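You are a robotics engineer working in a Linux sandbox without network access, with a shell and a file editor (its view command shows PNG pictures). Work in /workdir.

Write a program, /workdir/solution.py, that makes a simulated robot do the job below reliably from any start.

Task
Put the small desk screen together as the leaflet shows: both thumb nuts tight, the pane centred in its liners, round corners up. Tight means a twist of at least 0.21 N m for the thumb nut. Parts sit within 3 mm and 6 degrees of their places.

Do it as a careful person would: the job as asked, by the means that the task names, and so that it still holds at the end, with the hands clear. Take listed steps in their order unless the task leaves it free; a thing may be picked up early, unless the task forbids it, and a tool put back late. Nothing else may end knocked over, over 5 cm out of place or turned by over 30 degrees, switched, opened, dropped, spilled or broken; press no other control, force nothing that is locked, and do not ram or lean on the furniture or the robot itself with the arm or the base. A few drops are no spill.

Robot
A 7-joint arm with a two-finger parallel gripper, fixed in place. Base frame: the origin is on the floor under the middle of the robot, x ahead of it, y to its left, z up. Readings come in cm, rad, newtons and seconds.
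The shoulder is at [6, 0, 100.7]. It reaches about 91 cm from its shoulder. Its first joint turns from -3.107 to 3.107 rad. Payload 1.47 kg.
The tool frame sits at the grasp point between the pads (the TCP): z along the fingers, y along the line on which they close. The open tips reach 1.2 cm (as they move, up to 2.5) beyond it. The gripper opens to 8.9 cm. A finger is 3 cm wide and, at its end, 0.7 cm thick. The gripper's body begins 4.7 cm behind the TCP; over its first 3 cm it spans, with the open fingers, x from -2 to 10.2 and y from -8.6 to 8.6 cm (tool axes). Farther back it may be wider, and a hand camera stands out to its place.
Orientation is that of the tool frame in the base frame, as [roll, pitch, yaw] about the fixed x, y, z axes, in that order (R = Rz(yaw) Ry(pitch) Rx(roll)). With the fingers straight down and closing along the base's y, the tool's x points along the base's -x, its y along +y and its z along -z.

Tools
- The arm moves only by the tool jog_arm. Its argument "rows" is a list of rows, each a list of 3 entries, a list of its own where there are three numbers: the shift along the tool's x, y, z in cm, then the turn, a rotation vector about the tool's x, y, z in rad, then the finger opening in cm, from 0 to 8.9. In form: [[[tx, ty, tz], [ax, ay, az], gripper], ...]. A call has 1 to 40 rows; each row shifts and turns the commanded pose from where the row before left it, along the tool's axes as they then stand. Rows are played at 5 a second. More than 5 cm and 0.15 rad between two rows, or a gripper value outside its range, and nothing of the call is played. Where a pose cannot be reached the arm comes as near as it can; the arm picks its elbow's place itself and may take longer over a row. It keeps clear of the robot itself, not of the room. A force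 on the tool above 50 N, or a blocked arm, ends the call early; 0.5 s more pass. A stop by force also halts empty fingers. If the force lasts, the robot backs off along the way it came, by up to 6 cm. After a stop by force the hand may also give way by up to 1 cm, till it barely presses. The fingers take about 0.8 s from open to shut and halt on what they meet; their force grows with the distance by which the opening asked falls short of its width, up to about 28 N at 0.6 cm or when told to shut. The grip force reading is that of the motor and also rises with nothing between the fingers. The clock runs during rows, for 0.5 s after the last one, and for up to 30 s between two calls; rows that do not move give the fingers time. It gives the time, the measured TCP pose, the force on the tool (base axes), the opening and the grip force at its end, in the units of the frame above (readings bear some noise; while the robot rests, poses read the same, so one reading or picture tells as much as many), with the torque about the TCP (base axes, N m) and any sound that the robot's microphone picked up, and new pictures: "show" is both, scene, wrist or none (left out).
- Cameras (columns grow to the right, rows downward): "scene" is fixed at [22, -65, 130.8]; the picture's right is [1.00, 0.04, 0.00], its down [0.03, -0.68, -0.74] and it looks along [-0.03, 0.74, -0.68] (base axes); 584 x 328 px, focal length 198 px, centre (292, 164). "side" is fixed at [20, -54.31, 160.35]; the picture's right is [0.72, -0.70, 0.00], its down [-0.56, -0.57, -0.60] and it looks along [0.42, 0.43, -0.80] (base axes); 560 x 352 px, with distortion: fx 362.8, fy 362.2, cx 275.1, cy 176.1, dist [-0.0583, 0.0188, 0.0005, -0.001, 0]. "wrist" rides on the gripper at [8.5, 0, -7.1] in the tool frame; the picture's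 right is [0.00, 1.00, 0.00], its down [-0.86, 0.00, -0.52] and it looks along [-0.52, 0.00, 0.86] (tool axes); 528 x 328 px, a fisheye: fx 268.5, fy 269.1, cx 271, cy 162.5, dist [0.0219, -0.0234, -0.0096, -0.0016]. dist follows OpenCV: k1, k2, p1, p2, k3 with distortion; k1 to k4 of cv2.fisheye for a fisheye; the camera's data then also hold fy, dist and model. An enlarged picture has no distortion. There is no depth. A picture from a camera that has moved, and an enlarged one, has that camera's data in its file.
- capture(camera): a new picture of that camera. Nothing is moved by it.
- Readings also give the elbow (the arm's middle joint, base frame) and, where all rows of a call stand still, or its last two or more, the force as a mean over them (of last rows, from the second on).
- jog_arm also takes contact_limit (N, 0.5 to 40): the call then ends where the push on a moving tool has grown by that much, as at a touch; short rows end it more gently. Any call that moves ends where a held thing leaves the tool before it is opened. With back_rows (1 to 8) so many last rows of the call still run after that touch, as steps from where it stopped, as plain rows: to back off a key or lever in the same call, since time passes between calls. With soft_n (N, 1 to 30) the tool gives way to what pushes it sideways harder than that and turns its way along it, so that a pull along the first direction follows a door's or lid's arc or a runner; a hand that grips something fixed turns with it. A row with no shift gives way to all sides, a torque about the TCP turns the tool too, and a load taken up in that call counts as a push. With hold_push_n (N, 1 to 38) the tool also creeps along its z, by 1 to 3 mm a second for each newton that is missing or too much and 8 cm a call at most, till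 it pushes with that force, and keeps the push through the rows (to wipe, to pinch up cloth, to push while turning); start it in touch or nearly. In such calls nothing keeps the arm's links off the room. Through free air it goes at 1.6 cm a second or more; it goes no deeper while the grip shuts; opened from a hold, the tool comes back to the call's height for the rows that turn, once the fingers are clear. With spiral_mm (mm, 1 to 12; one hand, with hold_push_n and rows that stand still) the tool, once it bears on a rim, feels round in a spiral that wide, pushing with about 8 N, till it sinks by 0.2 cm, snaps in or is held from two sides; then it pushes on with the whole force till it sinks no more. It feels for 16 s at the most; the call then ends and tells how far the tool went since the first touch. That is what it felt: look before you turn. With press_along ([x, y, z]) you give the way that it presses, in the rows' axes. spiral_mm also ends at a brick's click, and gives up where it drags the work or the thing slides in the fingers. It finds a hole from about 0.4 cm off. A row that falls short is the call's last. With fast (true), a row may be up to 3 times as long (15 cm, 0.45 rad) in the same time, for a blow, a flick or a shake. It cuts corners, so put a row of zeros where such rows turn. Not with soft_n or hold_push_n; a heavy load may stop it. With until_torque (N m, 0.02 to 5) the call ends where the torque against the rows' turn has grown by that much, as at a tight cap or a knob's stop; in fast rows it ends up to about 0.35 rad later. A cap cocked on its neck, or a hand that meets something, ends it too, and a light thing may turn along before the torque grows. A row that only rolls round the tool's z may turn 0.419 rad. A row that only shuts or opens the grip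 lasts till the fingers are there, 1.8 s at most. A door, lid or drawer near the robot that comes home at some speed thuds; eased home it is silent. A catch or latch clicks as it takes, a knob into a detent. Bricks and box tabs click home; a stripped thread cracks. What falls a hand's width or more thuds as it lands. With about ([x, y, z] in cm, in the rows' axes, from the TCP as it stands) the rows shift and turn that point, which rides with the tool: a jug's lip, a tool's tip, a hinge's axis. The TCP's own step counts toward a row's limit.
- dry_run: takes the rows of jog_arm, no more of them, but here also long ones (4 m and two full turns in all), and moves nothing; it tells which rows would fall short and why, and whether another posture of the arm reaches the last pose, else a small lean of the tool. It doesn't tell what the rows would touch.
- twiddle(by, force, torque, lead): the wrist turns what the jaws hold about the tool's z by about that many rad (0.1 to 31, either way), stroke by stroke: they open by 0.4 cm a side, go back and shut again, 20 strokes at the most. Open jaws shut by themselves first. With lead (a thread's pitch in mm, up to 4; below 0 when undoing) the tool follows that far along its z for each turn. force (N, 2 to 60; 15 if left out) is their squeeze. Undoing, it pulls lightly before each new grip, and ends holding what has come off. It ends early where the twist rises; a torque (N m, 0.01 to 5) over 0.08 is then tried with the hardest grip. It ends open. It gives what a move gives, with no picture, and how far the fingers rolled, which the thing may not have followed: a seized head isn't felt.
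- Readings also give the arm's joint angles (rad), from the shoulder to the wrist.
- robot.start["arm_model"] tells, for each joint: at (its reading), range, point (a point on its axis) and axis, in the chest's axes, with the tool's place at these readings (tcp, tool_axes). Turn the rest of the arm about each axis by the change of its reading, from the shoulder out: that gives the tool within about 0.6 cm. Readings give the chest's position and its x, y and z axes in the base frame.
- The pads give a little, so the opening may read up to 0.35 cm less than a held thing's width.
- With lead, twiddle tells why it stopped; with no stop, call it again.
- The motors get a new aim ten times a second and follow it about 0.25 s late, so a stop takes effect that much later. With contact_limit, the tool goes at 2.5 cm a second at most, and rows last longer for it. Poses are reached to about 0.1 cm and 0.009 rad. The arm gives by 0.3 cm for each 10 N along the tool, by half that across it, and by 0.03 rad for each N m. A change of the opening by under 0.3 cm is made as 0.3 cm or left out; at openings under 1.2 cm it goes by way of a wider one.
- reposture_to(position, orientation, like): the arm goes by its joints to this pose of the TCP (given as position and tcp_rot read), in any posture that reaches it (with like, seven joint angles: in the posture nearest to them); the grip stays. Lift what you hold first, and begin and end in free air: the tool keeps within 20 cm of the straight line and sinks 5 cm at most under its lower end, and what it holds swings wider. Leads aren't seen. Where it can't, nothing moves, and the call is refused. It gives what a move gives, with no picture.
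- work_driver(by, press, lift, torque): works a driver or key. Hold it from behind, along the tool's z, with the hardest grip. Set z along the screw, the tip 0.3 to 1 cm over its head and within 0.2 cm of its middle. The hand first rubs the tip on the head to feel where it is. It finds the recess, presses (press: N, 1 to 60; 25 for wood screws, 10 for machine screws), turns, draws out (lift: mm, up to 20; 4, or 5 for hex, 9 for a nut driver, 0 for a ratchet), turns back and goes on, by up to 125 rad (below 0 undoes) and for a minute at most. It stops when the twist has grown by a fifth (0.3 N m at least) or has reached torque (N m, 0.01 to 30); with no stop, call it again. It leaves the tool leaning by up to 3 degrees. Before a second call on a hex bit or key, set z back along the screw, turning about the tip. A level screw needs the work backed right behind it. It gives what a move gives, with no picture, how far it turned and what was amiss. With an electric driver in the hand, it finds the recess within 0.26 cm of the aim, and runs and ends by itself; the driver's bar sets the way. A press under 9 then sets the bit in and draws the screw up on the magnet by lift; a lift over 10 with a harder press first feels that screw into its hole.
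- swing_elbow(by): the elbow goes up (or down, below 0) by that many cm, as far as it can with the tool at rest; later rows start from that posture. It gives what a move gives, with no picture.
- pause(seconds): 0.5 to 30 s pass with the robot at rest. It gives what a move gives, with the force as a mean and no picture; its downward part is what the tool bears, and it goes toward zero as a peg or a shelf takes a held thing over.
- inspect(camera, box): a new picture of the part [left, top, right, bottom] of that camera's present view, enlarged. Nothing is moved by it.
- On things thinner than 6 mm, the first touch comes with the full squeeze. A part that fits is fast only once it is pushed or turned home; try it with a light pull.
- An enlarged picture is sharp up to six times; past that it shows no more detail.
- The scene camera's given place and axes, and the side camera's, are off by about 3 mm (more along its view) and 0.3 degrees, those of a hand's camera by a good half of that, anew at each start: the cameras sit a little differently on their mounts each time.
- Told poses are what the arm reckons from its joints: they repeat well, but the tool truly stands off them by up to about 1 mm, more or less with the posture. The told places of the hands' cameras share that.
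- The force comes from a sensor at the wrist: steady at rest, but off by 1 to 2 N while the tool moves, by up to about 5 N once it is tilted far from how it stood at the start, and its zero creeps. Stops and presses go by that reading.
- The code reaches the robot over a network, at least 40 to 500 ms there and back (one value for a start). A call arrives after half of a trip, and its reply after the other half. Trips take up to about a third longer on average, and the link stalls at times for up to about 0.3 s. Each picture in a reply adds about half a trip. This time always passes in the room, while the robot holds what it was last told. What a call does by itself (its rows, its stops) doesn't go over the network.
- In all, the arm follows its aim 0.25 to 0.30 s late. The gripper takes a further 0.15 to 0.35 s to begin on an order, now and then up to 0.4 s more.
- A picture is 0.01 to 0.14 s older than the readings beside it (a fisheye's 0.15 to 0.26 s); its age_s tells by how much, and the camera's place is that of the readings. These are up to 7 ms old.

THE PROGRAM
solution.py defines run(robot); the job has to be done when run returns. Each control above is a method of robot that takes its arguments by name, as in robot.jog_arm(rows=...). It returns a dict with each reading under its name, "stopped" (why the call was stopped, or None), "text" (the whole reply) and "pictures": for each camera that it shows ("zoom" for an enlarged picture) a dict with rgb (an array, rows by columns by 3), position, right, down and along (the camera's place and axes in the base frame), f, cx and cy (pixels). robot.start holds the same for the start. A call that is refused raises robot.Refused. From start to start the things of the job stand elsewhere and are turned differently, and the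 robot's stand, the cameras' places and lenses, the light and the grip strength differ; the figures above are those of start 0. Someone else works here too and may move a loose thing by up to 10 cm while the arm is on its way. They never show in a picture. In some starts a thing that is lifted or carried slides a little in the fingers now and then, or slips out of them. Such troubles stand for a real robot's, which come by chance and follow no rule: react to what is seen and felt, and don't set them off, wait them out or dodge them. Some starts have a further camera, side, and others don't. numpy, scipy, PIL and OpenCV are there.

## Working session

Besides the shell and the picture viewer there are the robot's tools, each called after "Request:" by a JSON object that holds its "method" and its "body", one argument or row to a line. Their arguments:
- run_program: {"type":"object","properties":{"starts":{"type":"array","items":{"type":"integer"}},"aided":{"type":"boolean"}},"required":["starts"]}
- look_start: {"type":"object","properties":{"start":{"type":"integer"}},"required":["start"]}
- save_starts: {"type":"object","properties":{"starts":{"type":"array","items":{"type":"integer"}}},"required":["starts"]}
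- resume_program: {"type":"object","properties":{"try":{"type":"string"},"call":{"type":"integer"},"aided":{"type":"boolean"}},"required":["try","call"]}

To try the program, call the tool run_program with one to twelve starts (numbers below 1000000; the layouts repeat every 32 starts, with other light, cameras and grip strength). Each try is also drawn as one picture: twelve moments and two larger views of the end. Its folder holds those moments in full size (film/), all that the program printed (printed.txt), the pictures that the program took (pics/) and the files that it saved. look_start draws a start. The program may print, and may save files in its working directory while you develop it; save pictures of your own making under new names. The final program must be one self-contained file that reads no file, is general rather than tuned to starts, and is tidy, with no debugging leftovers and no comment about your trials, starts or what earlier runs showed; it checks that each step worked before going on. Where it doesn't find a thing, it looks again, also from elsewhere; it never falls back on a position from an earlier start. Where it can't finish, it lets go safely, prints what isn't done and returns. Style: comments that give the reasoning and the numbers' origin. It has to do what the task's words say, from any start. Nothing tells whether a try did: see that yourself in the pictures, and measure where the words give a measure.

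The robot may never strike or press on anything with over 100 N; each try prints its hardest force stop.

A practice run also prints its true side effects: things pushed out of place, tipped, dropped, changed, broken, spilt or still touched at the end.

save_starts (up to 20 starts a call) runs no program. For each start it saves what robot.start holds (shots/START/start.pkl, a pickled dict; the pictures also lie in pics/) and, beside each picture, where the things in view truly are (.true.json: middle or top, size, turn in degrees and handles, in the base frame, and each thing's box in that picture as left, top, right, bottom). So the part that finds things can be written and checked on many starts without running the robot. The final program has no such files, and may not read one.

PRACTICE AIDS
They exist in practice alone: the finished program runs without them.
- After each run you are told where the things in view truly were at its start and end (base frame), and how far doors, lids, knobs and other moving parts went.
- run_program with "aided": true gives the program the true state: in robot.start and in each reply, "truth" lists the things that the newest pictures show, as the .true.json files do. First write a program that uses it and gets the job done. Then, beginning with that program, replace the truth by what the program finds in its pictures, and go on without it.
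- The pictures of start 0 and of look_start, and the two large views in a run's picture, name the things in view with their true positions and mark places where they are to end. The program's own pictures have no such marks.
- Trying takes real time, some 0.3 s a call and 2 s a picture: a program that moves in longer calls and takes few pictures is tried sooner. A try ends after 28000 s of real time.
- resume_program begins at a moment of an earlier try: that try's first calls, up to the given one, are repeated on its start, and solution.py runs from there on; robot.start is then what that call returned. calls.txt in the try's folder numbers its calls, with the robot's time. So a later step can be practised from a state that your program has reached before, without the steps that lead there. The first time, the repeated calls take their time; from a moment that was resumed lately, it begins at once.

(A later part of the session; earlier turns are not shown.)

```bash
cd /workdir && cat src/e_job.py
```

```text
# ------------------------------------------------------------------ the job

# How a part can shift (cm) and turn (rad) in the fingers, in the tool's axes. The flat pads let it
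# turn about their closing line alone. Of the pane, the camera sees only the top edge.
HELD = np.array([0.5, 0.05, 0.5, 0.008, 0.15, 0.008])
HELD_PANE = np.array([0.01, 0.05, 0.01, 0.001, 0.001, 0.008])
# What each part measures between the pads, where it is taken.
WIDTH = {CLAMP: 3.3, NUT: 2.8, LINER: 2.2, PANE: 0.6}
# A liner's home in its clamp, and the pane's on the plate.
POCKET = pose((0, SLOT_Y, SLOT_FLOOR))
PANE_HOME = pose((0, STUD_Y + SLOT_Y, PLATE_TOP + SLOT_FLOOR + LINER_FLOOR))
# The studs are M8, of 1.25 mm pitch, and a nut comes to rest on one 0.75 cm above the flange.
THREAD, PITCH = 0.75, 0.125
# N m: well over the 0.21 that is asked for, and far from stripping such a thread.
TIGHT = 0.3
# Where a part meets a rim it is tried on these rings round its place, across a slot first. Their step
# is about the play of the fits, and the last is as wide as a measure can be off.
HOPS = [hop for k in (1, 2, 3) for hop in sorted(circle(0.1 * k, 0, n=4 * k), key=lambda hop: abs(hop[0]))]
# Where a fallen part is taken to be turned up: (point, bearing of the closing line, width), in its frame.
HANDLES = {CLAMP: [((0, SLOT_Y, 2.4), 0, 3.3), ((0, SLOT_Y, 3.2), QUARTER, 3.6)],
           NUT: [((0, 0, 1.2), a, 2.8) for a in np.arange(12) * np.pi / 12],
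           LINER: [((0, 0, 3.4), 0, 2.2), ((0, 0, 4.0), QUARTER, 1.9)]}


class Hand:
    """Takes parts, puts them down and knows how they sit in the fingers."""

    def __init__(self, arm, scene):
        self.arm, self.scene = arm, scene
        self.width = 0.0
        self.source = None  # the tool's pose when it took the held part

    @property
    def hold(self):
        """The tool's pose in the frame of the part that it holds."""
        return self.scene.load.pose

    def fit_hold(self, slide, fresh=False):
        """The held part's fit, as far as `slide` below where it should hang, and the hold that it gives."""
        arm, shape, hold = self.arm, self.scene.load.shape, self.hold
        if shape is PANE:
            # The height of its top edge shows only in that edge's apparent width: it is tried step by step.
            points, loose, pitch, step = carry(arm.tool, box(-4, 9, -4, 4, -1, 3)), HELD_PANE, 0, 0.3
        else:
            points, loose, pitch, step = shape.frame(arm.tool @ inv(hold), 1.2 + slide), HELD, 0.3 + slide / 4, 1.2
        # Along the closing line the part can't move: what the first fit finds there is the camera's error.
        loose = loose + (0, 0.2 * fresh, 0, 0, 0, 0)
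        picture = arm.picture(points)
        T, axes, pads = picture.tool @ inv(hold), abs(hold[:3, :3]), (0, 0, 1.5)
        slack = np.r_[axes @ loose[:3], axes @ loose[3:]]
        starts = [raised(swung(T, carry(picture.tool, pads), picture.tool[:3, 1] * angle), -drop)
                  for drop in np.arange(0, slide + 0.01, step) for angle in np.arange(-pitch, pitch + 0.01, 0.05)]
        fit = locate(PINCHED_LINER if shape is LINER else shape, starts, [picture],
                     grid(T[:3, :3].T, 1.8 * slack[:3], 0.15), 0.15, slack, 5, carry(hold, pads))
        show('held', picture, (shape, fit))  # DEV
        return fit.share, inv(fit.pose) @ picture.tool

    def check_hold(self, fresh=False):
        """Measures how the part sits in the fingers: it may have slid on the way."""
        load = self.scene.load
        share, hold = self.fit_hold(0, fresh)
        if share < VERY_SURE and not fresh:
            share_slid, hold_slid = self.fit_hold(SLIDE[load.shape])
            if share_slid > share + 0.1:
                share, hold = share_slid, hold_slid
        if share < 0.6:
            raise Trouble("the %s is not seen in the fingers" % load.shape.name)
        change = inv(load.pose) @ hold
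        log('   in hand change', change[:3, 3], np.degrees(rotvec(change)))  # DEV
        # The black liner is measured best while it still stands; later only a real slide counts.
        if fresh or load.shape is not LINER or norm(change[:3, 3]) > 0.3 or norm(rotvec(change)) > 0.04:
            load.pose = hold

    def take(self, shape, T, G, width, look=True):
        """Comes down on the part at T, with the tool at G in the part's frame, and shuts the fingers."""
        arm = self.arm
        arm.move(raised(T @ G, arm.aim[2, 3] - (T @ G)[2, 3]))
        with contextlib.suppress(Trouble):
            arm.move(T @ G, guard=6)
        # A touch in the last millimetres is that of the tips on what the part lies on.
        if norm((arm.tool - T @ G)[:3, 3]) > 0.35:
            raise Trouble("the fingers met something on the way to the %s" % shape.name)
        arm.grip(0)
        # The flat pads set the part square to the hand, however well the hand met its aim.
        hold = G.copy()
        hold[:3, 3] = carry(inv(T), arm.tool[:3, 3])
        self.width, self.source, self.scene.load = width, arm.tool, Thing(shape, hold)
        try:
            # The pads give by up to 0.35 cm.
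            if abs(arm.width - width) > 0.4:
                raise Trouble("the %s is not between the fingers" % shape.name)
            if look:
                self.check_hold(fresh=True)
        except Trouble:
            self.let_go(0)
            raise

    def let_go(self, rise):
        arm, scene = self.arm, self.scene
        scene.last_place = carry(arm.tool @ inv(self.hold), scene.load.shape.middle)
        scene.load = None
        arm.grip(max(self.width, arm.width) + 1.0)
        arm.rise(rise)

    def set_down(self, tool):
        """Lowers the held part, with the tool at about that pose, until it rests, and lets go."""
        arm = self.arm
        if self.scene.load.shape is PANE:
            # It goes back into the slots of its rack, which are 3 cm deep.
            self.swing(tool)
            self.lower(tool @ inv(self.hold), 3, 1.3, gap=1.2)
        else:
            with contextlib.suppress(Trouble):
                self.scene.travel(arm.within_reach(raised(tool, 1.5 + SLIDE[self.scene.load.shape]), 0.3))
            arm.feel(max(0, arm.aim[2, 3] - tool[2, 3]) + 1, 4)
        self.let_go(7)

    def fetch(self, shape, grasps, clear):
        """Takes a loose part. `grasps` are (cost, tool pose in the part's frame) pairs.

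        The hand stops `clear` above it for a last look, as someone may have moved it.
        """
        arm, scene = self.arm, self.scene
        opening = WIDTH[shape] + 1.2
        for _ in range(6):
            thing = scene.next_loose(shape)
            if lean(thing.pose) > 0.25:
                self.turn_up(thing)
                continue

            def cost(option):
                """Less than 0.6 cm of room counts most, the last joint's ends of travel least."""
                tool = thing.pose @ option[1]
                return (option[0] + 2 * max(0, 0.6 - scene.room(tool, opening, thing))
                        + 0.3 * (not scene.in_front(tool)) + 0.05 * abs(np.cos(arm.wind(tool) / 2)))

            options = [option for option in grasps if arm.reaches(thing.pose @ option[1], clear + 1)]
            if not options:
                raise Trouble("the %s cannot be reached" % shape.name)
            G = min(options, key=cost)[1]
            arm.opening = opening
            scene.travel(raised(thing.pose @ G, clear))
            picture = scene.picture(shape.frame(thing.pose, 1.5))
            starts = turned(shape, thing.pose, [0] if shape is NUT else [-0.1, 0, 0.1])
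            fit = locate(shape, starts, [picture], grid(picture.sight_axes(thing.pose), (1, 1, 0.7), 0.2), 0.2,
                         (1, 1, 0.15, 0.004, 0.004, 0.001 if shape is NUT else 0.2))
            show(shape.name, picture, (shape, fit))  # DEV
            scene.loose.remove(thing)
            scene.last_place = thing.middle
            if fit.share > SURE:
                self.take(shape, fit.pose, G, WIDTH[shape])
                arm.rise(1.0, guard=12)
                return
        raise Trouble("the %s is not where it was seen" % shape.name)

    def turn_up(self, thing):
        """Stands a fallen part up on the tray; one that lies on its head is first laid on its side."""
        arm, scene, shape = self.arm, self.scene, thing.shape
        scene.loose.remove(thing)
        scene.last_place = thing.middle
        G, width, goal = self.plan_turn(thing)
        log('   turn up', ps(thing.pose), 'tool', ps(thing.pose @ G), '->', ps(goal @ G))  # DEV
        arm.opening = width + 2.0
        scene.travel(arm.within_reach(raised(thing.pose @ G, 5), 0.4))
        self.take(shape, thing.pose, G, width, look=False)
        arm.rise(shape.radius + 2, guard=12)
        self.set_down(goal @ G)

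    def plan_turn(self, thing):
        """A grasp, its width and a place on the tray that turn a fallen part about the closing line.

        The hand can't lie flat on the desk, so it leans one way to take the part and the other way to
        put it down. Best is the grasp that has the handle deepest between the pads.
        """
        arm, scene, shape = self.arm, self.scene, thing.shape

        def over_floor(T, G, width):
            floor = lowest(shape, T)
            return (lowest(fingers(width), T @ G) > floor + 0.2 and lowest(BODY, T @ G) > floor + 1.2
                    and abs((T @ G)[2, 1]) < 0.25)

        def free(tool, width):
            return arm.reaches(tool, 6) and scene.in_front(tool) and scene.room(tool, width + 2) > 0.2

        def awkward(tool):
            """A hand that leans away from the robot is far out of its plain posture."""
            return max(0, -tool[:2, 2] @ (np.cos(arm.bearing(tool)), np.sin(arm.bearing(tool))))

        spots = [scene.tray @ pose(shift, UP * yaw) for shift in grid(LEVEL, (6, 6), 3)
                 for yaw in np.arange(8) * np.pi / 4]
        for rest, _ in RESTS[shape]:
            if lean(rest) > lean(thing.pose) - 0.5:
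                continue
            options = []
            for (point, bearing, width), side, tilt, aside, depth in itertools.product(
                    HANDLES[shape], (QUARTER, -QUARTER), np.arange(0, FULL, 0.07), (-0.9, 0, 0.9), (0.3, 0.6, 1)):
                G = grasp(point, bearing + side, width, tilt) @ pose((aside, 0, depth))
                if over_floor(thing.pose, G, width) and over_floor(rest, G, width):
                    options.append((awkward(thing.pose @ G) - min(depth, 1.5 - abs(aside)), G, width))
            for _, G, width in sorted(options, key=lambda option: option[0]):
                goals = [spot @ rest for spot in spots if free(thing.pose @ G, width) and free(spot @ rest @ G, width)]
                if goals:
                    return G, width, min(goals, key=lambda goal: (
                        2 * awkward(goal @ G) + 0.3 * abs(np.cos(arm.wind(goal @ G) / 2))
                        - min(4, scene.room(goal @ G, width)) + 0.02 * norm(goal[:2, 3] - arm.shoulder[:2])))
        raise Trouble("the fallen %s cannot be turned up" % shape.name)

    def swing(self, goal):
        """Carries the pane to above `goal`, so far in front of the leaflet that its ends can swing round."""
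        arm = self.arm
        # The liners stand 8.2 cm over the desk, and the rack less.
        height = DESK + 9 + SLIDE[PANE] + self.hold[2, 3]
        ends = [arm.within_reach(raised(T, height - T[2, 3]), 0.8) for T in (arm.aim, goal)]
        front = self.scene.backdrop - PANE_HALF - 1
        arm.move(ends[1], via=[pose((min(0, front - T[0, 3]), 0, 0)) @ T for T in ends])

    def two_views(self, hover, aside, points, blockers=()):
        """Pictures of a place from both sides of a hovering pose, with the hand turned as it will
        be when it puts the part in: the camera's error is then the same for part and place."""
        pictures = []
        for side in (1, -1):
            T = self.arm.within_reach(hover @ pose((0, side * aside, 0)), 0.4)
            if pictures:
                self.arm.move(T)
            else:
                self.scene.travel(T)
            pictures.append(self.scene.picture(points, blockers))
        return pictures

    def lower(self, home, entry, within, gap=0.6):
        """Puts the held part in at `home`, or a hop beside it, and returns the place where it went in.

        It begins to engage `entry` above its home, and is lined up `gap` above that. It counts as in
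        once it meets firm ground `within` cm of its height there.
        """
        arm, places, deepest = self.arm, [home], np.inf
        for _ in HOPS:
            place = places.pop(0)
            # Anew each time: a touch on a rim can turn the part between the pads.
            self.check_hold()
            goal = arm.leaning(place @ self.hold, place[:3, 3], entry + gap + 0.25)
            arm.move(arm.within_reach(raised(goal, max(arm.aim[2, 3] - goal[2, 3], entry + gap)), 0.3))
            arm.settle(raised(goal, entry + gap), inv(self.hold)[:3, 3])
            left = self.sink(goal, entry)
            log('  HOP', (inv(home) @ place)[:2, 3], 'left', left)  # DEV
            if left < within:
                return place
            if left < deepest - 0.25:
                # It got past one rim and has met the next: the search goes on from here.
                places, deepest = [place @ pose(hop) for hop in HOPS], left
            arm.rise(entry + gap - left, guard=20)
        raise Trouble("the %s does not go in" % self.scene.load.shape.name)

    def sink(self, goal, entry):
        """Feels the tool down to `goal` for as long as it gains, and returns the height that is left."""
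        arm = self.arm
        # 4 N finds a rim gently. Farther in there is friction to overcome, most of all on the rubber.
        firm = 12 if self.scene.load.shape in (LINER, PANE) else 6
        before, left = np.inf, arm.tool[2, 3] - goal[2, 3]
        while left > 0.2 and before - left > 0.12:
            arm.feel(left + 0.5, 4 if left > entry - 0.8 else firm)
            before, left = left, arm.tool[2, 3] - goal[2, 3]
            log('TOUCH left', left, arm.force)  # DEV
        return left


def fit_near(shape, T, pictures, pivot, span=0.6, turn=0.03):
    """The fit of a thing that should stand within `span` cm and `turn` rad of T."""
    fit = locate(shape, [T], pictures, grid(np.eye(3), (span, span, min(span, 0.31)), 0.15), 0.15,
                 (span, span, 0.3, 0.004, 0.004, turn), pivot=pivot)
    for picture in pictures: show('at_' + shape.name, picture, (shape, fit))  # DEV
    log('   vs expected', ps(inv(T) @ fit.pose))  # DEV
    return fit


def measure(shape, T, pictures, pivot, **spread):
    """Its pose. The held part and the fingers hide some of it, so a likely fit has to do."""
    fit = fit_near(shape, T, pictures, pivot, **spread)
    if fit.share < LIKELY:
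        raise Trouble("the %s is not where it was" % shape.name)
    return fit.pose


class Placed(Thing):
< truncated lines 287-353 >
...grasp((0, 5.7, 0.9 + 1.2 * abs(t)), -QUARTER, WIDTH[CLAMP], t))
                  for t in np.arange(-0.2, 0.5, 0.02)]
        hand.fetch(CLAMP, [g for g in grasps if arm.reaches(scene.plate @ seat @ g[1], 3.7)], 6)
        place = scene.plate @ seat
        hover = raised(place @ hand.hold, STUD_TOP + SLIDE[CLAMP] + 0.8)
        pictures = hand.two_views(hover, 3.5, carry(place, box(-4, 4, -3, 9, 0, 3)))
        scene.plate = measure(PLATE, scene.plate, pictures, carry(seat, 2 * UP))
        # With 1 cm of the stud in its hole, it slides the rest of the way by itself.
        self.release(hand.lower(scene.plate @ seat, STUD_TOP, 1.2))

    def check_clamp(self, seat):
        """The ribs leave the clamp 0.15 cm a side. With one edge on a rib it is rolled by 0.08 rad."""
        arm, home = self.arm, self.scene.placed.pose
        picture = self.look_at_placed(6.5)
        shifts = grid(picture.sight_axes(home), (0.31, 0.31, 0.5), 0.15)
        fits = {roll: locate(CLAMP, [home @ pose(UP * 1.7 * abs(roll), (0, roll, 0))], [picture], shifts, 0.15,
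                             (0.3, 0.3, 0.3, 0.01, 0.01, 0.03)) for roll in (0, -0.08, 0.08)}
        roll = max(fits, key=lambda roll: fits[roll].share)
        show('placed', picture, (CLAMP, fits[roll]))  # DEV
        log('   rolls', {r: round(f.share, 2) for r, f in fits.items()})  # DEV
        log('   PLACED off', ps(inv(home) @ fits[roll].pose))  # DEV
        picture.blockers.append((CLAMP, fits[roll].pose))
        plate = fit_near(PLATE, self.scene.plate, [picture], carry(seat, 2 * UP))
        self.require(fits[roll].share > 0.6 and plate.share > LIKELY)
        if not roll:
            return True
        # Lifted clear of the rib, it is turned about the stud toward its low side, less each time.
        self.take_again(home, WIDTH[CLAMP] + 1.8)
        turn = -np.sign(roll) * 0.02 * 0.7 ** (self.scene.placed.mends - 1)
        arm.rise(0.5, guard=12)
        arm.move(swung(arm.aim, home[:3, 3], UP * turn), guard=10)
        arm.feel(1.5, 5)
        self.scene.placed.pose = home @ pose(turn=UP * turn)
        self.hand.let_go(0)
        return False

    # ---- 2: a thumb nut on each stud

    def put_nut(self, seat):
        arm, scene, hand = self.arm, self.scene, self.hand
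        hand.fetch(NUT, [(tilt, grasp((0, 0, 0.6), side, WIDTH[NUT], tilt))
                         for side in np.arange(12) * np.pi / 6 for tilt in (0, 0.1, 0.2)], 3.5)
        clamp = scene.plate @ seat
        # The nut is round, so the hand is free to turn its camera to the robot's side, off the leaflet.
        side = -QUARTER if clamp[0, 1] > 0 else QUARTER
        scene.load.pose = pose(turn=UP * (side - np.arctan2(hand.hold[1, 0], hand.hold[0, 0]))) @ hand.hold
        pictures = hand.two_views(raised(clamp @ hand.hold, 7.2), 3, carry(clamp, box(-3.5, 3.5, -3, 3, 0, 2.5)))
        clamp = measure(CLAMP, clamp, pictures, UP)
        for picture in pictures:
            picture.blockers.append((CLAMP, raised(clamp, -0.25)))
        stud = measure(STUD, clamp, pictures, 2 * UP, span=0.15, turn=0.001)
        hand.lower(raised(stud, FLANGE + THREAD), STUD_TOP - FLANGE - THREAD, 0.3)
        # The nut is on the stud, and midway between the pads: that is the axis as the arm reckons it.
        axis = carry(arm.tool, inv(hand.hold)[:3, 3] * (1, 0, 1))
        self.release(raised(stud, FLANGE))
        scene.placed.axis = carry(inv(stud), axis) * (1, 1, 0)

    def check_nut(self, seat):
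        """Turns the nut until it is tight, and looks that it is down on the flange."""
        placed = self.scene.placed
        tight = self.screw_down()
        picture = self.look_at_placed(3.5, [(CLAMP, raised(placed.pose, -FLANGE - 0.25))])
        height = self.fit_placed(picture)
        if tight and height < 0.3:
            return True
        # One that spins without going down never took the thread; one that jams is undone by a turn.
        self.require(tight or height < THREAD - 0.15)
        placed.height = float(np.clip(height, 0, THREAD))
        if tight:
            self.twiddle(-FULL)
        return False

    def screw_down(self):
        """True once the twist has risen to TIGHT, within twice the turns that the thread needs.

        It goes stroke by stroke, so that each begins on the stud's axis, at the nut's height, and with
        the camera on the robot's side.
        """
        stroke = 1.8
        for _ in range(int(2 * THREAD / PITCH * FULL / stroke)):
            if "twist at the wrist rose" in self.twiddle(stroke):
                return True
        return False

    def twiddle(self, angle):
        arm, placed = self.arm, self.scene.placed
        base = carry(placed.pose, placed.axis) + UP * placed.height
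        # The stroke lies next to the nearer end of the last joint's travel, 0.3 rad short of it.
        wind = 2.1 if arm.wind(arm.tool) < np.pi else FULL - 0.3
        tool = grasp(base + UP * (NUT_TOP - 0.6), arm.bearing(placed.pose) + np.pi + wind, WIDTH[NUT])
        tool = arm.leaning(tool, base, 0)
        arm.opening = WIDTH[NUT] + 1
        if norm((tool - arm.aim)[:3, 3]) > 1.5:
            self.scene.travel(tool, wind)
        else:
            arm.move(tool, wind=wind)
        reply = arm.note(self.robot.twiddle(by=angle, lead=np.sign(angle) * 10 * PITCH, torque=TIGHT))
        arm.aim = arm.tool.copy()
        placed.height = float(np.clip(placed.height - angle / FULL * PITCH, 0, THREAD))
        return reply["text"]

    # ---- 3: a liner in each clamp

    def put_liner(self, seat):
        arm, scene, hand = self.arm, self.scene, self.hand
        clamp = scene.plate @ seat
        # By its ends, high enough for the tips to stay above the clamp, with the camera on the robot's side.
        side = -QUARTER if clamp[0, 1] > 0 else QUARTER
        tilt = next((t for t in np.arange(0, 0.4, 0.02)
                     if arm.reaches(clamp @ POCKET @ grasp((0, 0, 3.8), side, WIDTH[LINER], t), 4.8)), 0.4)
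        # The pads are 1.2 cm wider than the liner, so in a tight spot they can sit off its middle.
        hand.fetch(LINER, [(t - tilt + 0.3 * abs(y), grasp((0, y, 3.8 + 1.3 * t), way, WIDTH[LINER], t))
                           for way in (-QUARTER, QUARTER) for t in tilt + np.arange(0, 0.2, 0.04)
                           for y in (0, -0.8, 0.8)], 3.5)
        if hand.hold[1, 0] * side < 0:
            scene.load.pose = pose(turn=UP * np.pi) @ hand.hold
        pictures = hand.two_views(raised(clamp @ POCKET @ hand.hold, 5.2), 3.2,
                                  carry(clamp, box(-2.5, 2.5, 2, 8.5, 1, 7)), [(NUT, raised(clamp, FLANGE))])
        home = measure(CLAMP, clamp, pictures, (0, SLOT_Y, 6)) @ POCKET
        self.release(hand.lower(home, CLAMP_TOP - SLOT_FLOOR, 0.4))

    def check_liner(self, seat):
        home = self.scene.placed.pose
        height = self.fit_placed(self.look_at_placed(3, [(CLAMP, home @ inv(POCKET))]))
        if height < 0.2:
            return True
        self.take_again(raised(home, height), WIDTH[LINER] + 1.2)
        self.arm.feel(height + 0.8, 15)
        self.hand.let_go(0)
        return False

    # ---- 4: the pane into the liners

    def plan_pane(self, T):
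        """A grasp for the pane, which stands at T, and the way round in which it goes onto the plate.

        It is taken by the middle of its top edge, as deep as the hand's body allows. Where the reach needs
        it the hand leans along the edge, away from its bulky camera side; at 0.8 rad the tips still hold 2.5 cm.
        """
        arm, options = self.arm, []
        for tilt, side, way in itertools.product(np.arange(0, 0.81, 0.04), (0, np.pi), (0, np.pi)):
            depth = min(lowest(BODY, grasp((0, 0, 0), 0, WIDTH[PANE], -tilt)) - 1.2, 5.0)
            # The pads' middle, 2 cm above the tips, stays over the centre of gravity.
            G = grasp((2 * np.tan(tilt) * np.cos(side), 0, PANE_TOP - depth), side, WIDTH[PANE], -tilt)
            seat = PANE_HOME @ pose(turn=UP * way)
            ends = [T @ G, self.scene.plate @ seat @ G]
            short = max(0, 1 - min(arm.spare(raised(tool, 5.5)) for tool in ends))
            # Reach counts most, then an upright hand, then a short turn well within the last joint's range.
            winds = np.array([arm.wind(tool) for tool in ends])
            options.append((2 * short + tilt + 0.05 * (np.ptp(winds) + abs(winds - np.pi).max()), G, seat))
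        return min(options, key=lambda option: option[0])[1:]

    def fetch_pane(self):
        """Lifts the pane out of its rack, and returns its seat on the plate."""
        arm, scene = self.arm, self.scene
        T = scene.find_again(PANE, scene.pane.pose)
        scene.pane = Thing(PANE, T)
        G, seat = self.plan_pane(T)
        # A last look from just above it and a little to one side, where the camera sees its face.
        arm.opening = 3.5
        hover = raised(T @ G, PANE_TOP + 1 - lowest(fingers(3.5), G))
        scene.travel(arm.within_reach(max((hover @ pose((0, y, 0)) for y in (-2.5, 2.5)), key=arm.spare), 0.4))
        picture = scene.picture()
        fit = locate(PANE, turned(PANE, T, (-0.02, 0, 0.02)), [picture], grid([T[:3, 1]], [0.6], 0.2), 0.2,
                     (0.03, 0.5, 0.1, 0.02, 0.004, 0.03))
        show('pane_near', picture, (PANE, fit))  # DEV
        log('   vs expected', ps(inv(T) @ fit.pose), 'tilt', np.degrees(np.pi - lean(G)))  # DEV
        if fit.share < LIKELY:
            raise Trouble("the pane is not where it was")
        self.hand.take(PANE, fit.pose, G, WIDTH[PANE])
        arm.move(raised(arm.aim, 4.5), guard=15)
        return seat

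    def put_pane(self, _):
        scene, hand = self.scene, self.hand
        seat = self.fetch_pane()
        holders = joined("pair of clamps", scene.mounted)
        hand.swing(scene.plate @ seat @ hand.hold)
        pictures = hand.two_views(self.arm.aim, 4.5, holders.frame(scene.plate, 1))
        scene.plate = measure(holders, scene.plate, pictures, carry(PANE_HOME, 3 * UP))
        # The wide gap allows for a pane that hangs a few degrees askew, which the camera can't see.
        home = hand.lower(scene.plate @ seat, LINER_TOP - LINER_FLOOR, 1.3, gap=1.2)
        self.arm.feel(1.5, 7)
        scene.pane = Thing(PANE, home)
        self.release(home, 7)

    def check_pane(self, _):
        """Measures the pane against the plate in one picture from the side, and centres it if need be."""
        arm, scene, home = self.arm, self.scene, self.scene.placed.pose
        scene.view(carry(home, 5 * UP), 36, scene.facing(home), 0.8)
        picture = scene.picture(np.vstack([PANE.frame(home, 2), PLATE.frame(scene.plate, 1)]),
                                [(joined("holders", scene.mounted), scene.plate)])
        fit = locate(PANE, [home], [picture], grid(home[:3, [0, 2]].T, (3, 1), 0.3), 0.3,
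                     (3, 0.2, 0.5, 0.02, 0.03, 0.01))
        show('pane_in', picture, (PANE, fit))  # DEV
        self.require(fit.share > SURE)
        picture.blockers[0] = (PANE, fit.pose)
        plate = measure(scene.assembly(), scene.plate, [picture], PANE_HOME[:3, 3])
        off = inv(home) @ scene.plate @ inv(plate) @ fit.pose
        log('   PANE off', ps(off), np.degrees(rotvec(off)))  # DEV
        # Half of the 0.3 cm that is allowed; the other half is for the error of this measure.
        if abs(off[0, 3]) < 0.15 and off[2, 3] + STUD_X * abs(off[2, 0]) < 0.3:
            return True
        self.take_again(home @ pose((off[0, 3] / 2, 0, 0)), 3.5)
        arm.rise(0.6, guard=15)
        arm.move(pose(-off[0, 3] * home[:3, 0]) @ arm.aim, guard=10)
        arm.feel(1.6 + max(0, off[2, 3]), 8 + 2 * scene.placed.mends)
        self.hand.let_go(7)
        return False

    # ---- the whole

    def empty_hand(self):
        """Puts a part that is still held back where it was taken, and lifts the open hand."""
        arm, scene, hand = self.arm, self.scene, self.hand
        if scene.load and (scene.placed or arm.grip(0) < 0.3):
            hand.let_go(0)
        if scene.load:
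            arm.rise(5, guard=20)
            hand.set_down(hand.source)
        arm.grip(min(OPEN, arm.width + 1))
        arm.rise(6)

    def recover(self):
        """Gets back to a known state: an empty hand, and the plate's place seen anew."""
        scene = self.scene
        self.empty_hand()
        before, scene.plate = scene.plate, scene.find_again(scene.assembly(), scene.plate)
        if scene.placed and norm(scene.plate[:3, 3] - before[:3, 3]) > 1:
            scene.placed.pose = scene.plate @ inv(before) @ scene.placed.pose

    def carry_out(self, put, check, seat):
        """Does one step until its check is passed."""
        trouble, tries = None, 10
        while tries > 0:
            tries -= 1
            try:
                if trouble:
                    self.recover()
                    trouble = None
                if not self.scene.placed:
                    put(seat)
                if check(seat):
                    self.scene.placed = None
                    return
            except Trouble as error:
                print("Trouble: %s." % error)
                log(self.arm.reply['text'].replace('\n', ' | '))  # DEV
                trouble = error
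                # A search of the whole desk is worth one repeat, no more.
                tries -= 4 * isinstance(error, Lost)
        raise trouble or Trouble("the part could not be made to sit right")

    def steps(self):
        """(name, put, check, seat, what is then mounted on the seat) in the leaflet's order."""
        kinds = ((self.put_clamp, self.check_clamp, CLAMP, np.eye(4)),
                 (self.put_nut, self.check_nut, NUT, pose(UP * FLANGE)),
                 (self.put_liner, self.check_liner, LINER, POCKET))
        return [("%s %d" % (shape.name, k + 1), put, check, seat, [(shape, seat @ place)])
                for put, check, shape, place in kinds for k, seat in enumerate(SEATS)
                ] + [("pane", self.put_pane, self.check_pane, None, [])]

    def stop_safely(self):
        arm = self.arm
        try:
            self.empty_hand()
        except (Trouble, self.robot.Refused):
            # The part can't be brought back: it is lowered until it rests, and left there.
            if self.scene.load:
                arm.feel(15, 5)
            arm.grip(OPEN)
            arm.rise(8)


def run(robot):
    job = Job(robot)
    steps = job.steps()
    try:
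        steps = dev_stage(job, steps)  # DEV
        job.scene.survey()
        while steps:
            _, put, check, seat, mounted = steps[0]
            job.carry_out(put, check, seat)
            job.scene.mounted += mounted
            steps.pop(0)
        print("The screen is put together.")
    except (Trouble, robot.Refused) as error:
        print("Stopped: %s. Not done: %s." % (error, ", ".join(step[0] for step in steps)))
        with contextlib.suppress(Trouble, robot.Refused):
            job.stop_safely()
```

```bash
cd /workdir && sed -n 284,358p src/e_job.py
```

```text
class Placed(Thing):
    """A part that was put in: its pose is its home, `hold` the grasp that put it there."""

    def __init__(self, shape, home, hold):
        super().__init__(shape, home)
        self.hold, self.mends = hold, 0
        # For a nut: where the stud's axis lies in its frame, and how far it still has to go down.
        self.axis, self.height = None, THREAD


class Job:
    """The leaflet's steps. Each has a `put` that brings the part in, and a `check` that tells
    whether it sits right, and mends what it can if it doesn't."""

    def __init__(self, robot):
        self.robot = robot
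        self.arm = Arm(robot)
        self.scene = Scene(self.arm)
        self.hand = Hand(self.arm, self.scene)

    def release(self, home, rise=0):
        self.scene.placed = Placed(self.scene.load.shape, home, self.hand.hold)
        self.hand.let_go(rise)

    def look_at_placed(self, height, blockers=()):
        """A picture of the placed part from `height` above the pose in which the hand left it."""
        arm, placed = self.arm, self.scene.placed
        arm.opening = WIDTH[placed.shape] + 1
        tool = placed.pose @ placed.hold
        if norm((tool - arm.aim)[:2, 3]) < 1.5:
            arm.rise(tool[2, 3] + height - arm.aim[2, 3])
        else:
            self.scene.travel(arm.within_reach(raised(tool, height), 0.4))
        return self.scene.picture(placed.shape.frame(placed.pose, 1.5), blockers)

    def fit_placed(self, picture):
        """How high the placed part stands over its home, up to 1.5 cm."""
        shape, home = self.scene.placed.shape, self.scene.placed.pose
        span, turn = (0.46, 0.001) if shape is NUT else (0.31, 0.05)
        fit = locate(shape, [raised(home, h) for h in np.arange(-0.15, 1.6, 0.15)], [picture],
                     grid(LEVEL, (span, span), 0.15), 0.15, (0.3, 0.3, 1, 0.02, 0.02, turn))
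        show('placed', picture, (shape, fit))  # DEV
        log('   PLACED off', ps(inv(home) @ fit.pose))  # DEV
        self.require(fit.share > 0.6)
        return fit.pose[2, 3] - home[2, 3]

    def require(self, in_place):
        """A placed part that isn't in its place counts as a loose one again, to be looked for."""
        if not in_place:
            shape, self.scene.placed = self.scene.placed.shape, None
            raise Trouble("the %s is not in its place" % shape.name)

    def take_again(self, T, opening):
        """Takes the placed part, which stands at T, as it was held before."""
        arm, placed = self.arm, self.scene.placed
        placed.mends += 1
        arm.grip(opening)
        tool = arm.leaning(T @ placed.hold, T[:3, 3], 1)
        if norm((tool - arm.aim)[:2, 3]) > 2:
            self.scene.travel(arm.within_reach(raised(tool, 6), 0.4))
        self.hand.take(placed.shape, T, inv(T) @ tool, WIDTH[placed.shape], look=False)

    # ---- 1: a clamp over each stud, between the ribs

    def put_clamp(self, seat):
        arm, scene, hand = self.arm, self.scene, self.hand
        # By the block under the slot, with the camera over the hole; leaning only if the reach needs it.
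        grasps = [(abs(t), grasp((0, 5.7, 0.9 + 1.2 * abs(t)), -QUARTER, WIDTH[CLAMP], t))
                  for t in np.arange(-0.2, 0.5, 0.02)]
        hand.fetch(CLAMP, [g for g in grasps if arm.reaches(scene.plate @ seat @ g[1], 3.7)], 6)
        place = scene.plate @ seat
        hover = raised(place @ hand.hold, STUD_TOP + SLIDE[CLAMP] + 0.8)
        pictures = hand.two_views(hover, 3.5, carry(place, box(-4, 4, -3, 9, 0, 3)))
```

```bash
cd /workdir && cat dev/debug.py && cat dev/drop.py && cat dev/t_exam.py && cat dev/ed.py lg.sh ev.sh tr.sh
```

```text
# ---- development hooks
import pickle,sys
np.set_printoptions(precision=2,suppress=True,linewidth=220)
PICS=[];VERBOSE=globals().get("VERBOSE",True)
def ps(T): return f"{T[:3,3].round(2).tolist()} yaw {np.degrees(heading(T)):.1f} lean {np.degrees(lean(T)):.1f}"
def log(*a): print(*[round(float(x),2) if isinstance(x,float) else x for x in a],flush=True)
class Spy:
    def __init__(s,r):
        s.r=r;s.start=r.start;s.Refused=r.Refused;s.n=0
        if 'arm_model' not in r.start or 'wrist' not in r.start.get('pictures',{}):
            s.start=dict(r.start);s.start.update(r.pause(seconds=.5));s.start['pictures']=r.capture(camera='wrist')['pictures']
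            s.start['arm_model']={'at': [1.13481, -0.281, -0.54751, 2.07258, -0.15062, 1.31476, -2.49826], 'range': [[-3.05433, 3.05433], [-2.02458, 2.05949], [-3.05433, 3.05433], [-0.05236, 3.15905], [-3.05433, 3.05433], [-1.65806, 3.10669], [-3.05433, 3.05433]], 'point': [[6.0, 0.0, 0.0], [6.0, 0.0, 0.0], [2.57, -7.37, 28.15], [6.87, -4.62, 29.39], [35.62, 15.5, 28.09], [35.62, 15.5, 28.09], [41.69, 20.04, 18.38]], 'axis': [[0.0, 0.0, 1.0], [-0.9065, 0.4223, 0.0], [-0.1171, -0.2514, 0.9608], [-0.5627, 0.8139, 0.1444], [0.7738, 0.5801, -0.2545], [-0.6, 0.8, -0.0008], [-0.0006, -0.0014, -1.0]], 'slides': [False, False, False, False, False, False, False], 'tcp': [41.69, 20.02, 3.4], 'tool_axes': [[-1.0, -0.0003, 0.0006], [-0.0003, 1.0, -0.0014], [-0.0006, -0.0014, -1.0]]}
    def __getattr__(s,name):
        f=getattr(s.r,name)
        def call(**k):
            s.n+=1;o=f(**k)
            if o.get('t',0)>globals().get('TMAX',2000): raise RuntimeError('dev time limit')
            if VERBOSE and "position" in o and name not in('capture','inspect'):
                extra=[x for x in o['text'].split('\n') if not x.startswith(('t:','position','tcp_rot','wrist_','width','grip_f','joint','elbow','chest'))]
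                opt={a:b for a,b in k.items() if a not in('rows','like','position','orientation')}
                if name!='jog_arm' or opt or extra and 'mean force' not in extra[0] or VERBOSE>1: print(f"  #{s.n} {name[:4]} n={len(k.get('rows',[]))} {opt or ''} t={o['t']} p={o['position']} F={o['wrist_force']} T={o['wrist_torque']} w={o['width']} g={o['grip_force']} q3,7={o['joint angles'][0]:.1f},{o['joint angles'][2]:.1f},{o['joint angles'][6]:.1f}",extra or '',flush=True)
            return o
        return call
def overlay(pic,items,text=''):
    im=pic.tone.clip(0,255).astype(np.uint8).copy()
    for k,(shape,T) in enumerate(items):
        for u in pic.edges(shape,T)[1]: cv2.circle(im,(int(u[0]*16),int(u[1]*16)),12,[(255,0,0),(0,200,0),(0,80,255)][k%3],-1,cv2.LINE_AA,4)
    cv2.putText(im,text,(3,im.shape[0]-6),0,.5,(255,0,255),2)
    return im
NAMES={}
def show(tag,pic,*fits):
    n=len(PICS)
    PICS.append(dict(tag=tag,data=pic.data,tool=getattr(pic,'tool',None),width=getattr(pic,'width',None),fits=[(s.name,f.pose,f.share,f.count) for s,f in fits],blockers=[(s.name,T) for s,T in pic.blockers]))
    cv2.imwrite(f'o{n:03d}_{tag}.jpg',overlay(pic,[(s,f.pose) for s,f in fits],f'{n} {tag} '+' '.join(f'{f.share:.2f}' for s,f in fits))[:,:,::-1])
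    for s,f in fits: log(f'FIT {n} {tag} {s.name} {ps(f.pose)} share {f.share:.2f} n {f.count}')
_run=run
def run(robot):
    sys.stdout=open('log.txt','w')
    try: _run(Spy(robot))
    except Exception:
        import traceback;traceback.print_exc(file=sys.stdout)
    finally: pickle.dump(PICS,open('pics.pkl','wb'))
def dev_stage(job,steps):
    n=globals().get('STAGE',0);sc=job.scene
    if n:
        sc.mounted=[m for s in steps[:n] for m in s[4]]
        fb=sc.find_big;asm=sc.assembly()
        sc.find_big=lambda *sh: fb(*[asm if s is PLATE else s for s in sh])
    if 'dev_extra' in globals(): steps=dev_extra(job,steps[n:]) or steps[n:]
    else: steps=steps[n:]
    return steps
TMAX=1000
TABLE={(42, 20, 104): ('liner', 1), (44, 1, 107): ('liner', 2), (43, -16, 105): ('liner', 3), (46, 27, 102): ('liner', 4), (39, 19, 109): ('liner', 5), (44, 14, 99): ('liner', 6), (48, -22, 100): ('nut', 1), (41, 17, 101): ('nut', 2), (44, -13, 105): ('nut', 3), (40, -30, 99): ('clamp', 1), (46, 10, 103): ('clamp', 2), (28, 40, 100): ('clamp', 3)}

def dev_extra(job,steps):
    p=np.array(job.robot.start['position']); kind,seed=TABLE[min(TABLE,key=lambda k:norm(p-k))]
    rng=np.random.default_rng(seed); arm,scene,hand=job.arm,job.scene,job.hand; count=[0]
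    def drop(*a,**k):
        count[0]+=1; log('FETCHED',count[0],'t',arm.reply['t'])
        shape=scene.load.shape
        if count[0]>3:
            hand.set_down(hand.source); raise RuntimeError('done')
        while True:
            f=rng.uniform(0.1,0.9); spot=(1-f)*scene.tray[:3,3]+f*scene.plate[:3,3]+np.r_[rng.uniform(-8,0),0,0]
            tool=grasp(spot+6*UP,arm.bearing(pose(spot))+rng.uniform(-1,1),3,0)
            amount={'liner':0.7,'nut':1.1,'clamp':0.9}[kind]
            tool=tool@pose(turn=[(0,amount,0),(amount,0,0),(-amount,0,0)][rng.integers(3)])
            low=min(lowest(*part) for part in scene.hand(tool,6)[:3]); tool=raised(tool,DESK+3.5-low)
            if arm.reaches(tool,8) and scene.room(tool,6)>0.3 and scene.in_front(tool): break
        scene.travel(tool); arm.grip(6); log('DROPPED at',ps(tool@inv(hand.hold)))
        raise Trouble('forced drop')
    hand.two_views=drop
    return [steps[{'clamp':0,'nut':2,'liner':4}[kind]]]
import sys,time; sys.path.insert(0,'/workdir/dev')
from pp import *
import lib
SH['liner']=LINER
def pair(run,i):
    pk=pickle.load(open(f'/workdir/runs/{run}/pics.pkl','rb')); out=[]
    for p in pk[i:i+2]:
        P=Picture(p['data'],[(SH[n],T) for n,T in p['blockers'] if n!='fingers']); P.cover(fingers(round(p['width'],1)),p['tool']); out.append(P)
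    # centre: where the two optical axes meet
    A=sum(np.eye(3)-np.outer(d,d) for d in [ray(P) for P in out]); b=sum((np.eye(3)-np.outer(ray(P),ray(P)))@P.eye for P in out)
    c=np.linalg.solve(A,b)
    z=[q for q in pk if q['tag']=='foot plate'][-1]['fits'][0][1][2,3]+0.2
    return SH[pk[i]['fits'][0][0]],out,np.r_[c[:2],z],pk[i]['fits'][0]
def ray(P):
    d=P.pose[:3,:3]@np.r_[(P.size/2-P.centre)/P.focal,1]; return d/norm(d)
CASES=[(2,21),(11,13),(11,16),(1,18),(1,22),(1,24),(13,14),(13,22),(17,17),(12,13),(12,16),(0,17),(6,14),(6,17),(2,24),(2,26),(11,19),(11,22),(1,27),(13,28)]
FREE=(1,1,1,0.3,0.3,0.3)
def polish(shape,fit,pictures):
    step=search_step(shape)/2
    ways=grid(np.eye(3),(1,1,1),1); ways=ways[norm(ways,1)>0]; ways/=norm(ways,1)[:,None]
    for _ in range(5):
        T=fit.pose
        starts=[T]+[swung(T,carry(T,shape.middle),a*w) for a in (0.15,0.32,0.5) for w in ways]
        new=locate(shape,starts,pictures,grid(np.eye(3),(4.1*step,)*3,step),step,FREE,6)
        new.share*=min(1,1.5*max(p.edges(shape,new.pose)[3] for p in pictures))
        if new.share<fit.share+0.01: break
        fit=new
    return fit
if __name__=='__main__':
  ims=[]
  for s,i in CASES[int(sys.argv[1])::2]:
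    shape,pics,c,old=pair(f'020_start{s}',i); t=time.time()
    rests=[(raised(r,h),per) for r,per in RESTS[shape] for h in (-0.1,0.7)]
    fits=sorted([f for r,per in rests for f in search(shape,[r],pics,c,(4,4),search_step(shape),per,FALLEN,4)],key=lambda f:-f.share)
    t1=time.time(); pol=[polish(shape,f,pics) for f in fits[:5]]; b=max(pol,key=lambda f:f.share)
    print(s,i,shape.name,'old %.2f'%old[2],[round(float(f.share),2) for f in fits[:5]],[round(float(f.share),2) for f in pol],carry(b.pose,shape.middle),'lean %.0f'%np.degrees(lean(b.pose)),'t %.0f %.0f'%(t1-t,time.time()-t1),flush=True)
A,S,J,G,V='src/c_arm.py','src/d_scene.py','src/e_job.py','src/a_geom.py','src/b_vision.py'
def sub(path, old, new):
    s=open(path).read(); assert s.count(old)==1, (path, old[:60], s.count(old)); open(path,'w').write(s.replace(old,new))
def between(path, a, b, new):
    s=open(path).read(); assert s.count(a)==1,(a,s.count(a)); i=s.index(a); j=s.index(b,i); open(path,'w').write(s[:i]+new+s[j:])
#!/bin/sh
sed 's/the force on the tool changed by as much.*got/contact/; s/q3,7=/q/; s/; the commanded pose is now the measured one//' /workdir/runs/$1/log.txt | cut -c1-${2:-200} | grep -v '^ *File\|~~~\|\^^^'
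#!/bin/sh
# ev.sh RUN: the events of a drop test
grep -h 'Trouble\|Stopped\|Error\|FETCHED\|DROPPED\|turn up\|examine\|hunt' /workdir/runs/$1/log.txt | sed 's/FIT \([0-9]*\) /\1 /; s/thumb nut/nut/g; s/yaw /y/g; s/lean /L/g; s/share /s/; s/ n [0-9]*$//; s/: stopped in row.*//; s/, / /g' | awk '{k=$0; sub(/^[0-9]+ /,"",k)} k!=p{ if ($2=="hunt") {h++; if (h>2) next} else h=0; print} {p=k}' | cut -c1-${2:-150} | head -${3:-14}
#!/bin/sh
# tr.sh RUN [before] [width]: the log round each trouble
sed 's/the force on the tool changed by as much.*got/contact/; s/q3,7=/q/; s/; the commanded pose is now the measured one//; s/ | joint angles.*chest axes: \[\[[^|]*//' /workdir/runs/$1/log.txt | grep -v '^ *File\|~~~\|\^^^\|twid' | grep -m${4:-2} -B${2:-8} -A1 'Trouble\|Error' | cut -c1-${3:-230}
```

```bash
cd /workdir && ls runs | tr '\n' ' '; echo; grep -H 'in hand change' runs/01[5-9]*/log.txt | python3 -c "
import sys,re
for l in sys.stdin:
    v=[float(x) for x in re.findall(r'-?\d+\.\d*',l.split('change')[1])]
    if max(map(abs,v[:3]))>0.35 or max(map(abs,v[3:]))>3: print(l.strip())
" | head -60; grep -H 'slipped' runs/0*/log.txt | cut -c1-150 | head -30
```

```text
003_start0 004_start0 005_start0 006_start0 007_start2 008_start0 008_start1 008_start13 008_start16 008_start20 008_start24 008_start26 008_start29 008_start3 008_start4 008_start6 008_start8 009_start2 010_start2 011_start2 012_start2 013_start2 014_start2 015_start2 016_start1 016_start3 016_start4 016_start5 016_start6 016_start7 017_start0 017_start10 017_start11 017_start12 017_start13 017_start14 017_start8 017_start9 018_start0 018_start1 018_start10 018_start13 018_start14 018_start3 018_start8 018_start9 019_start12 019_start16 019_start20 019_start3 019_start8 019_start9 020_start0 020_start1 020_start11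 020_start12 020_start13 020_start17 020_start2 020_start4 020_start5 020_start6 020_start7 020_start9 
runs/016_start1/log.txt:   in hand change [-0.19  0.08  0.25] [ 0.03  3.08 -0.26]
runs/016_start1/log.txt:   in hand change [-0.22  0.15  0.35] [ 0.19  3.88 -0.18]
runs/016_start1/log.txt:   in hand change [ 0.21 -0.03 -0.28] [-0.41 -4.4   0.  ]
runs/016_start4/log.txt:   in hand change [-0.29  0.2   0.47] [ 0.64  5.8  -0.28]
runs/016_start4/log.txt:   in hand change [ 0.08 -0.06 -0.87] [-0.81  1.58  0.29]
runs/016_start5/log.txt:   in hand change [ 0.27  0.05 -0.51] [-0.23 -9.43 -1.12]
runs/017_start0/log.txt:   in hand change [-0.21 -0.   -0.19] [0.11 4.31 0.24]
runs/017_start0/log.txt:   in hand change [-0.15 -0.   -0.29] [0.03 6.12 0.09]
runs/017_start11/log.txt:   in hand change [-0.24 -0.04  0.44] [-0.66  5.03 -0.03]
runs/017_start13/log.txt:   in hand change [-0.03 -0.03  0.44] [ 0.47  1.22 -0.92]
runs/018_start14/log.txt:   in hand change [ 0.1   0.03 -0.46] [-0.9   0.32  0.64]
runs/018_start3/log.txt:   in hand change [-0.16  0.01 -0.18] [ 0.08  4.56 -0.05]
runs/018_start8/log.txt:   in hand change [ 0.14 -0.   -1.08] [ 0.04 -1.46  0.21]
runs/019_start3/log.txt:   in hand change [-0.24 -0.02 -0.37] [-0.13  6.65  0.06]
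runs/018_start3/log.txt:Trouble: the part slipped out of the fingers.
runs/018_start3/log.txt:Trouble: the part slipped out of the fingers.
runs/018_start8/log.txt:Trouble: the part slipped out of the fingers.
runs/019_start20/log.txt:Trouble: the part slipped out of the fingers.
```

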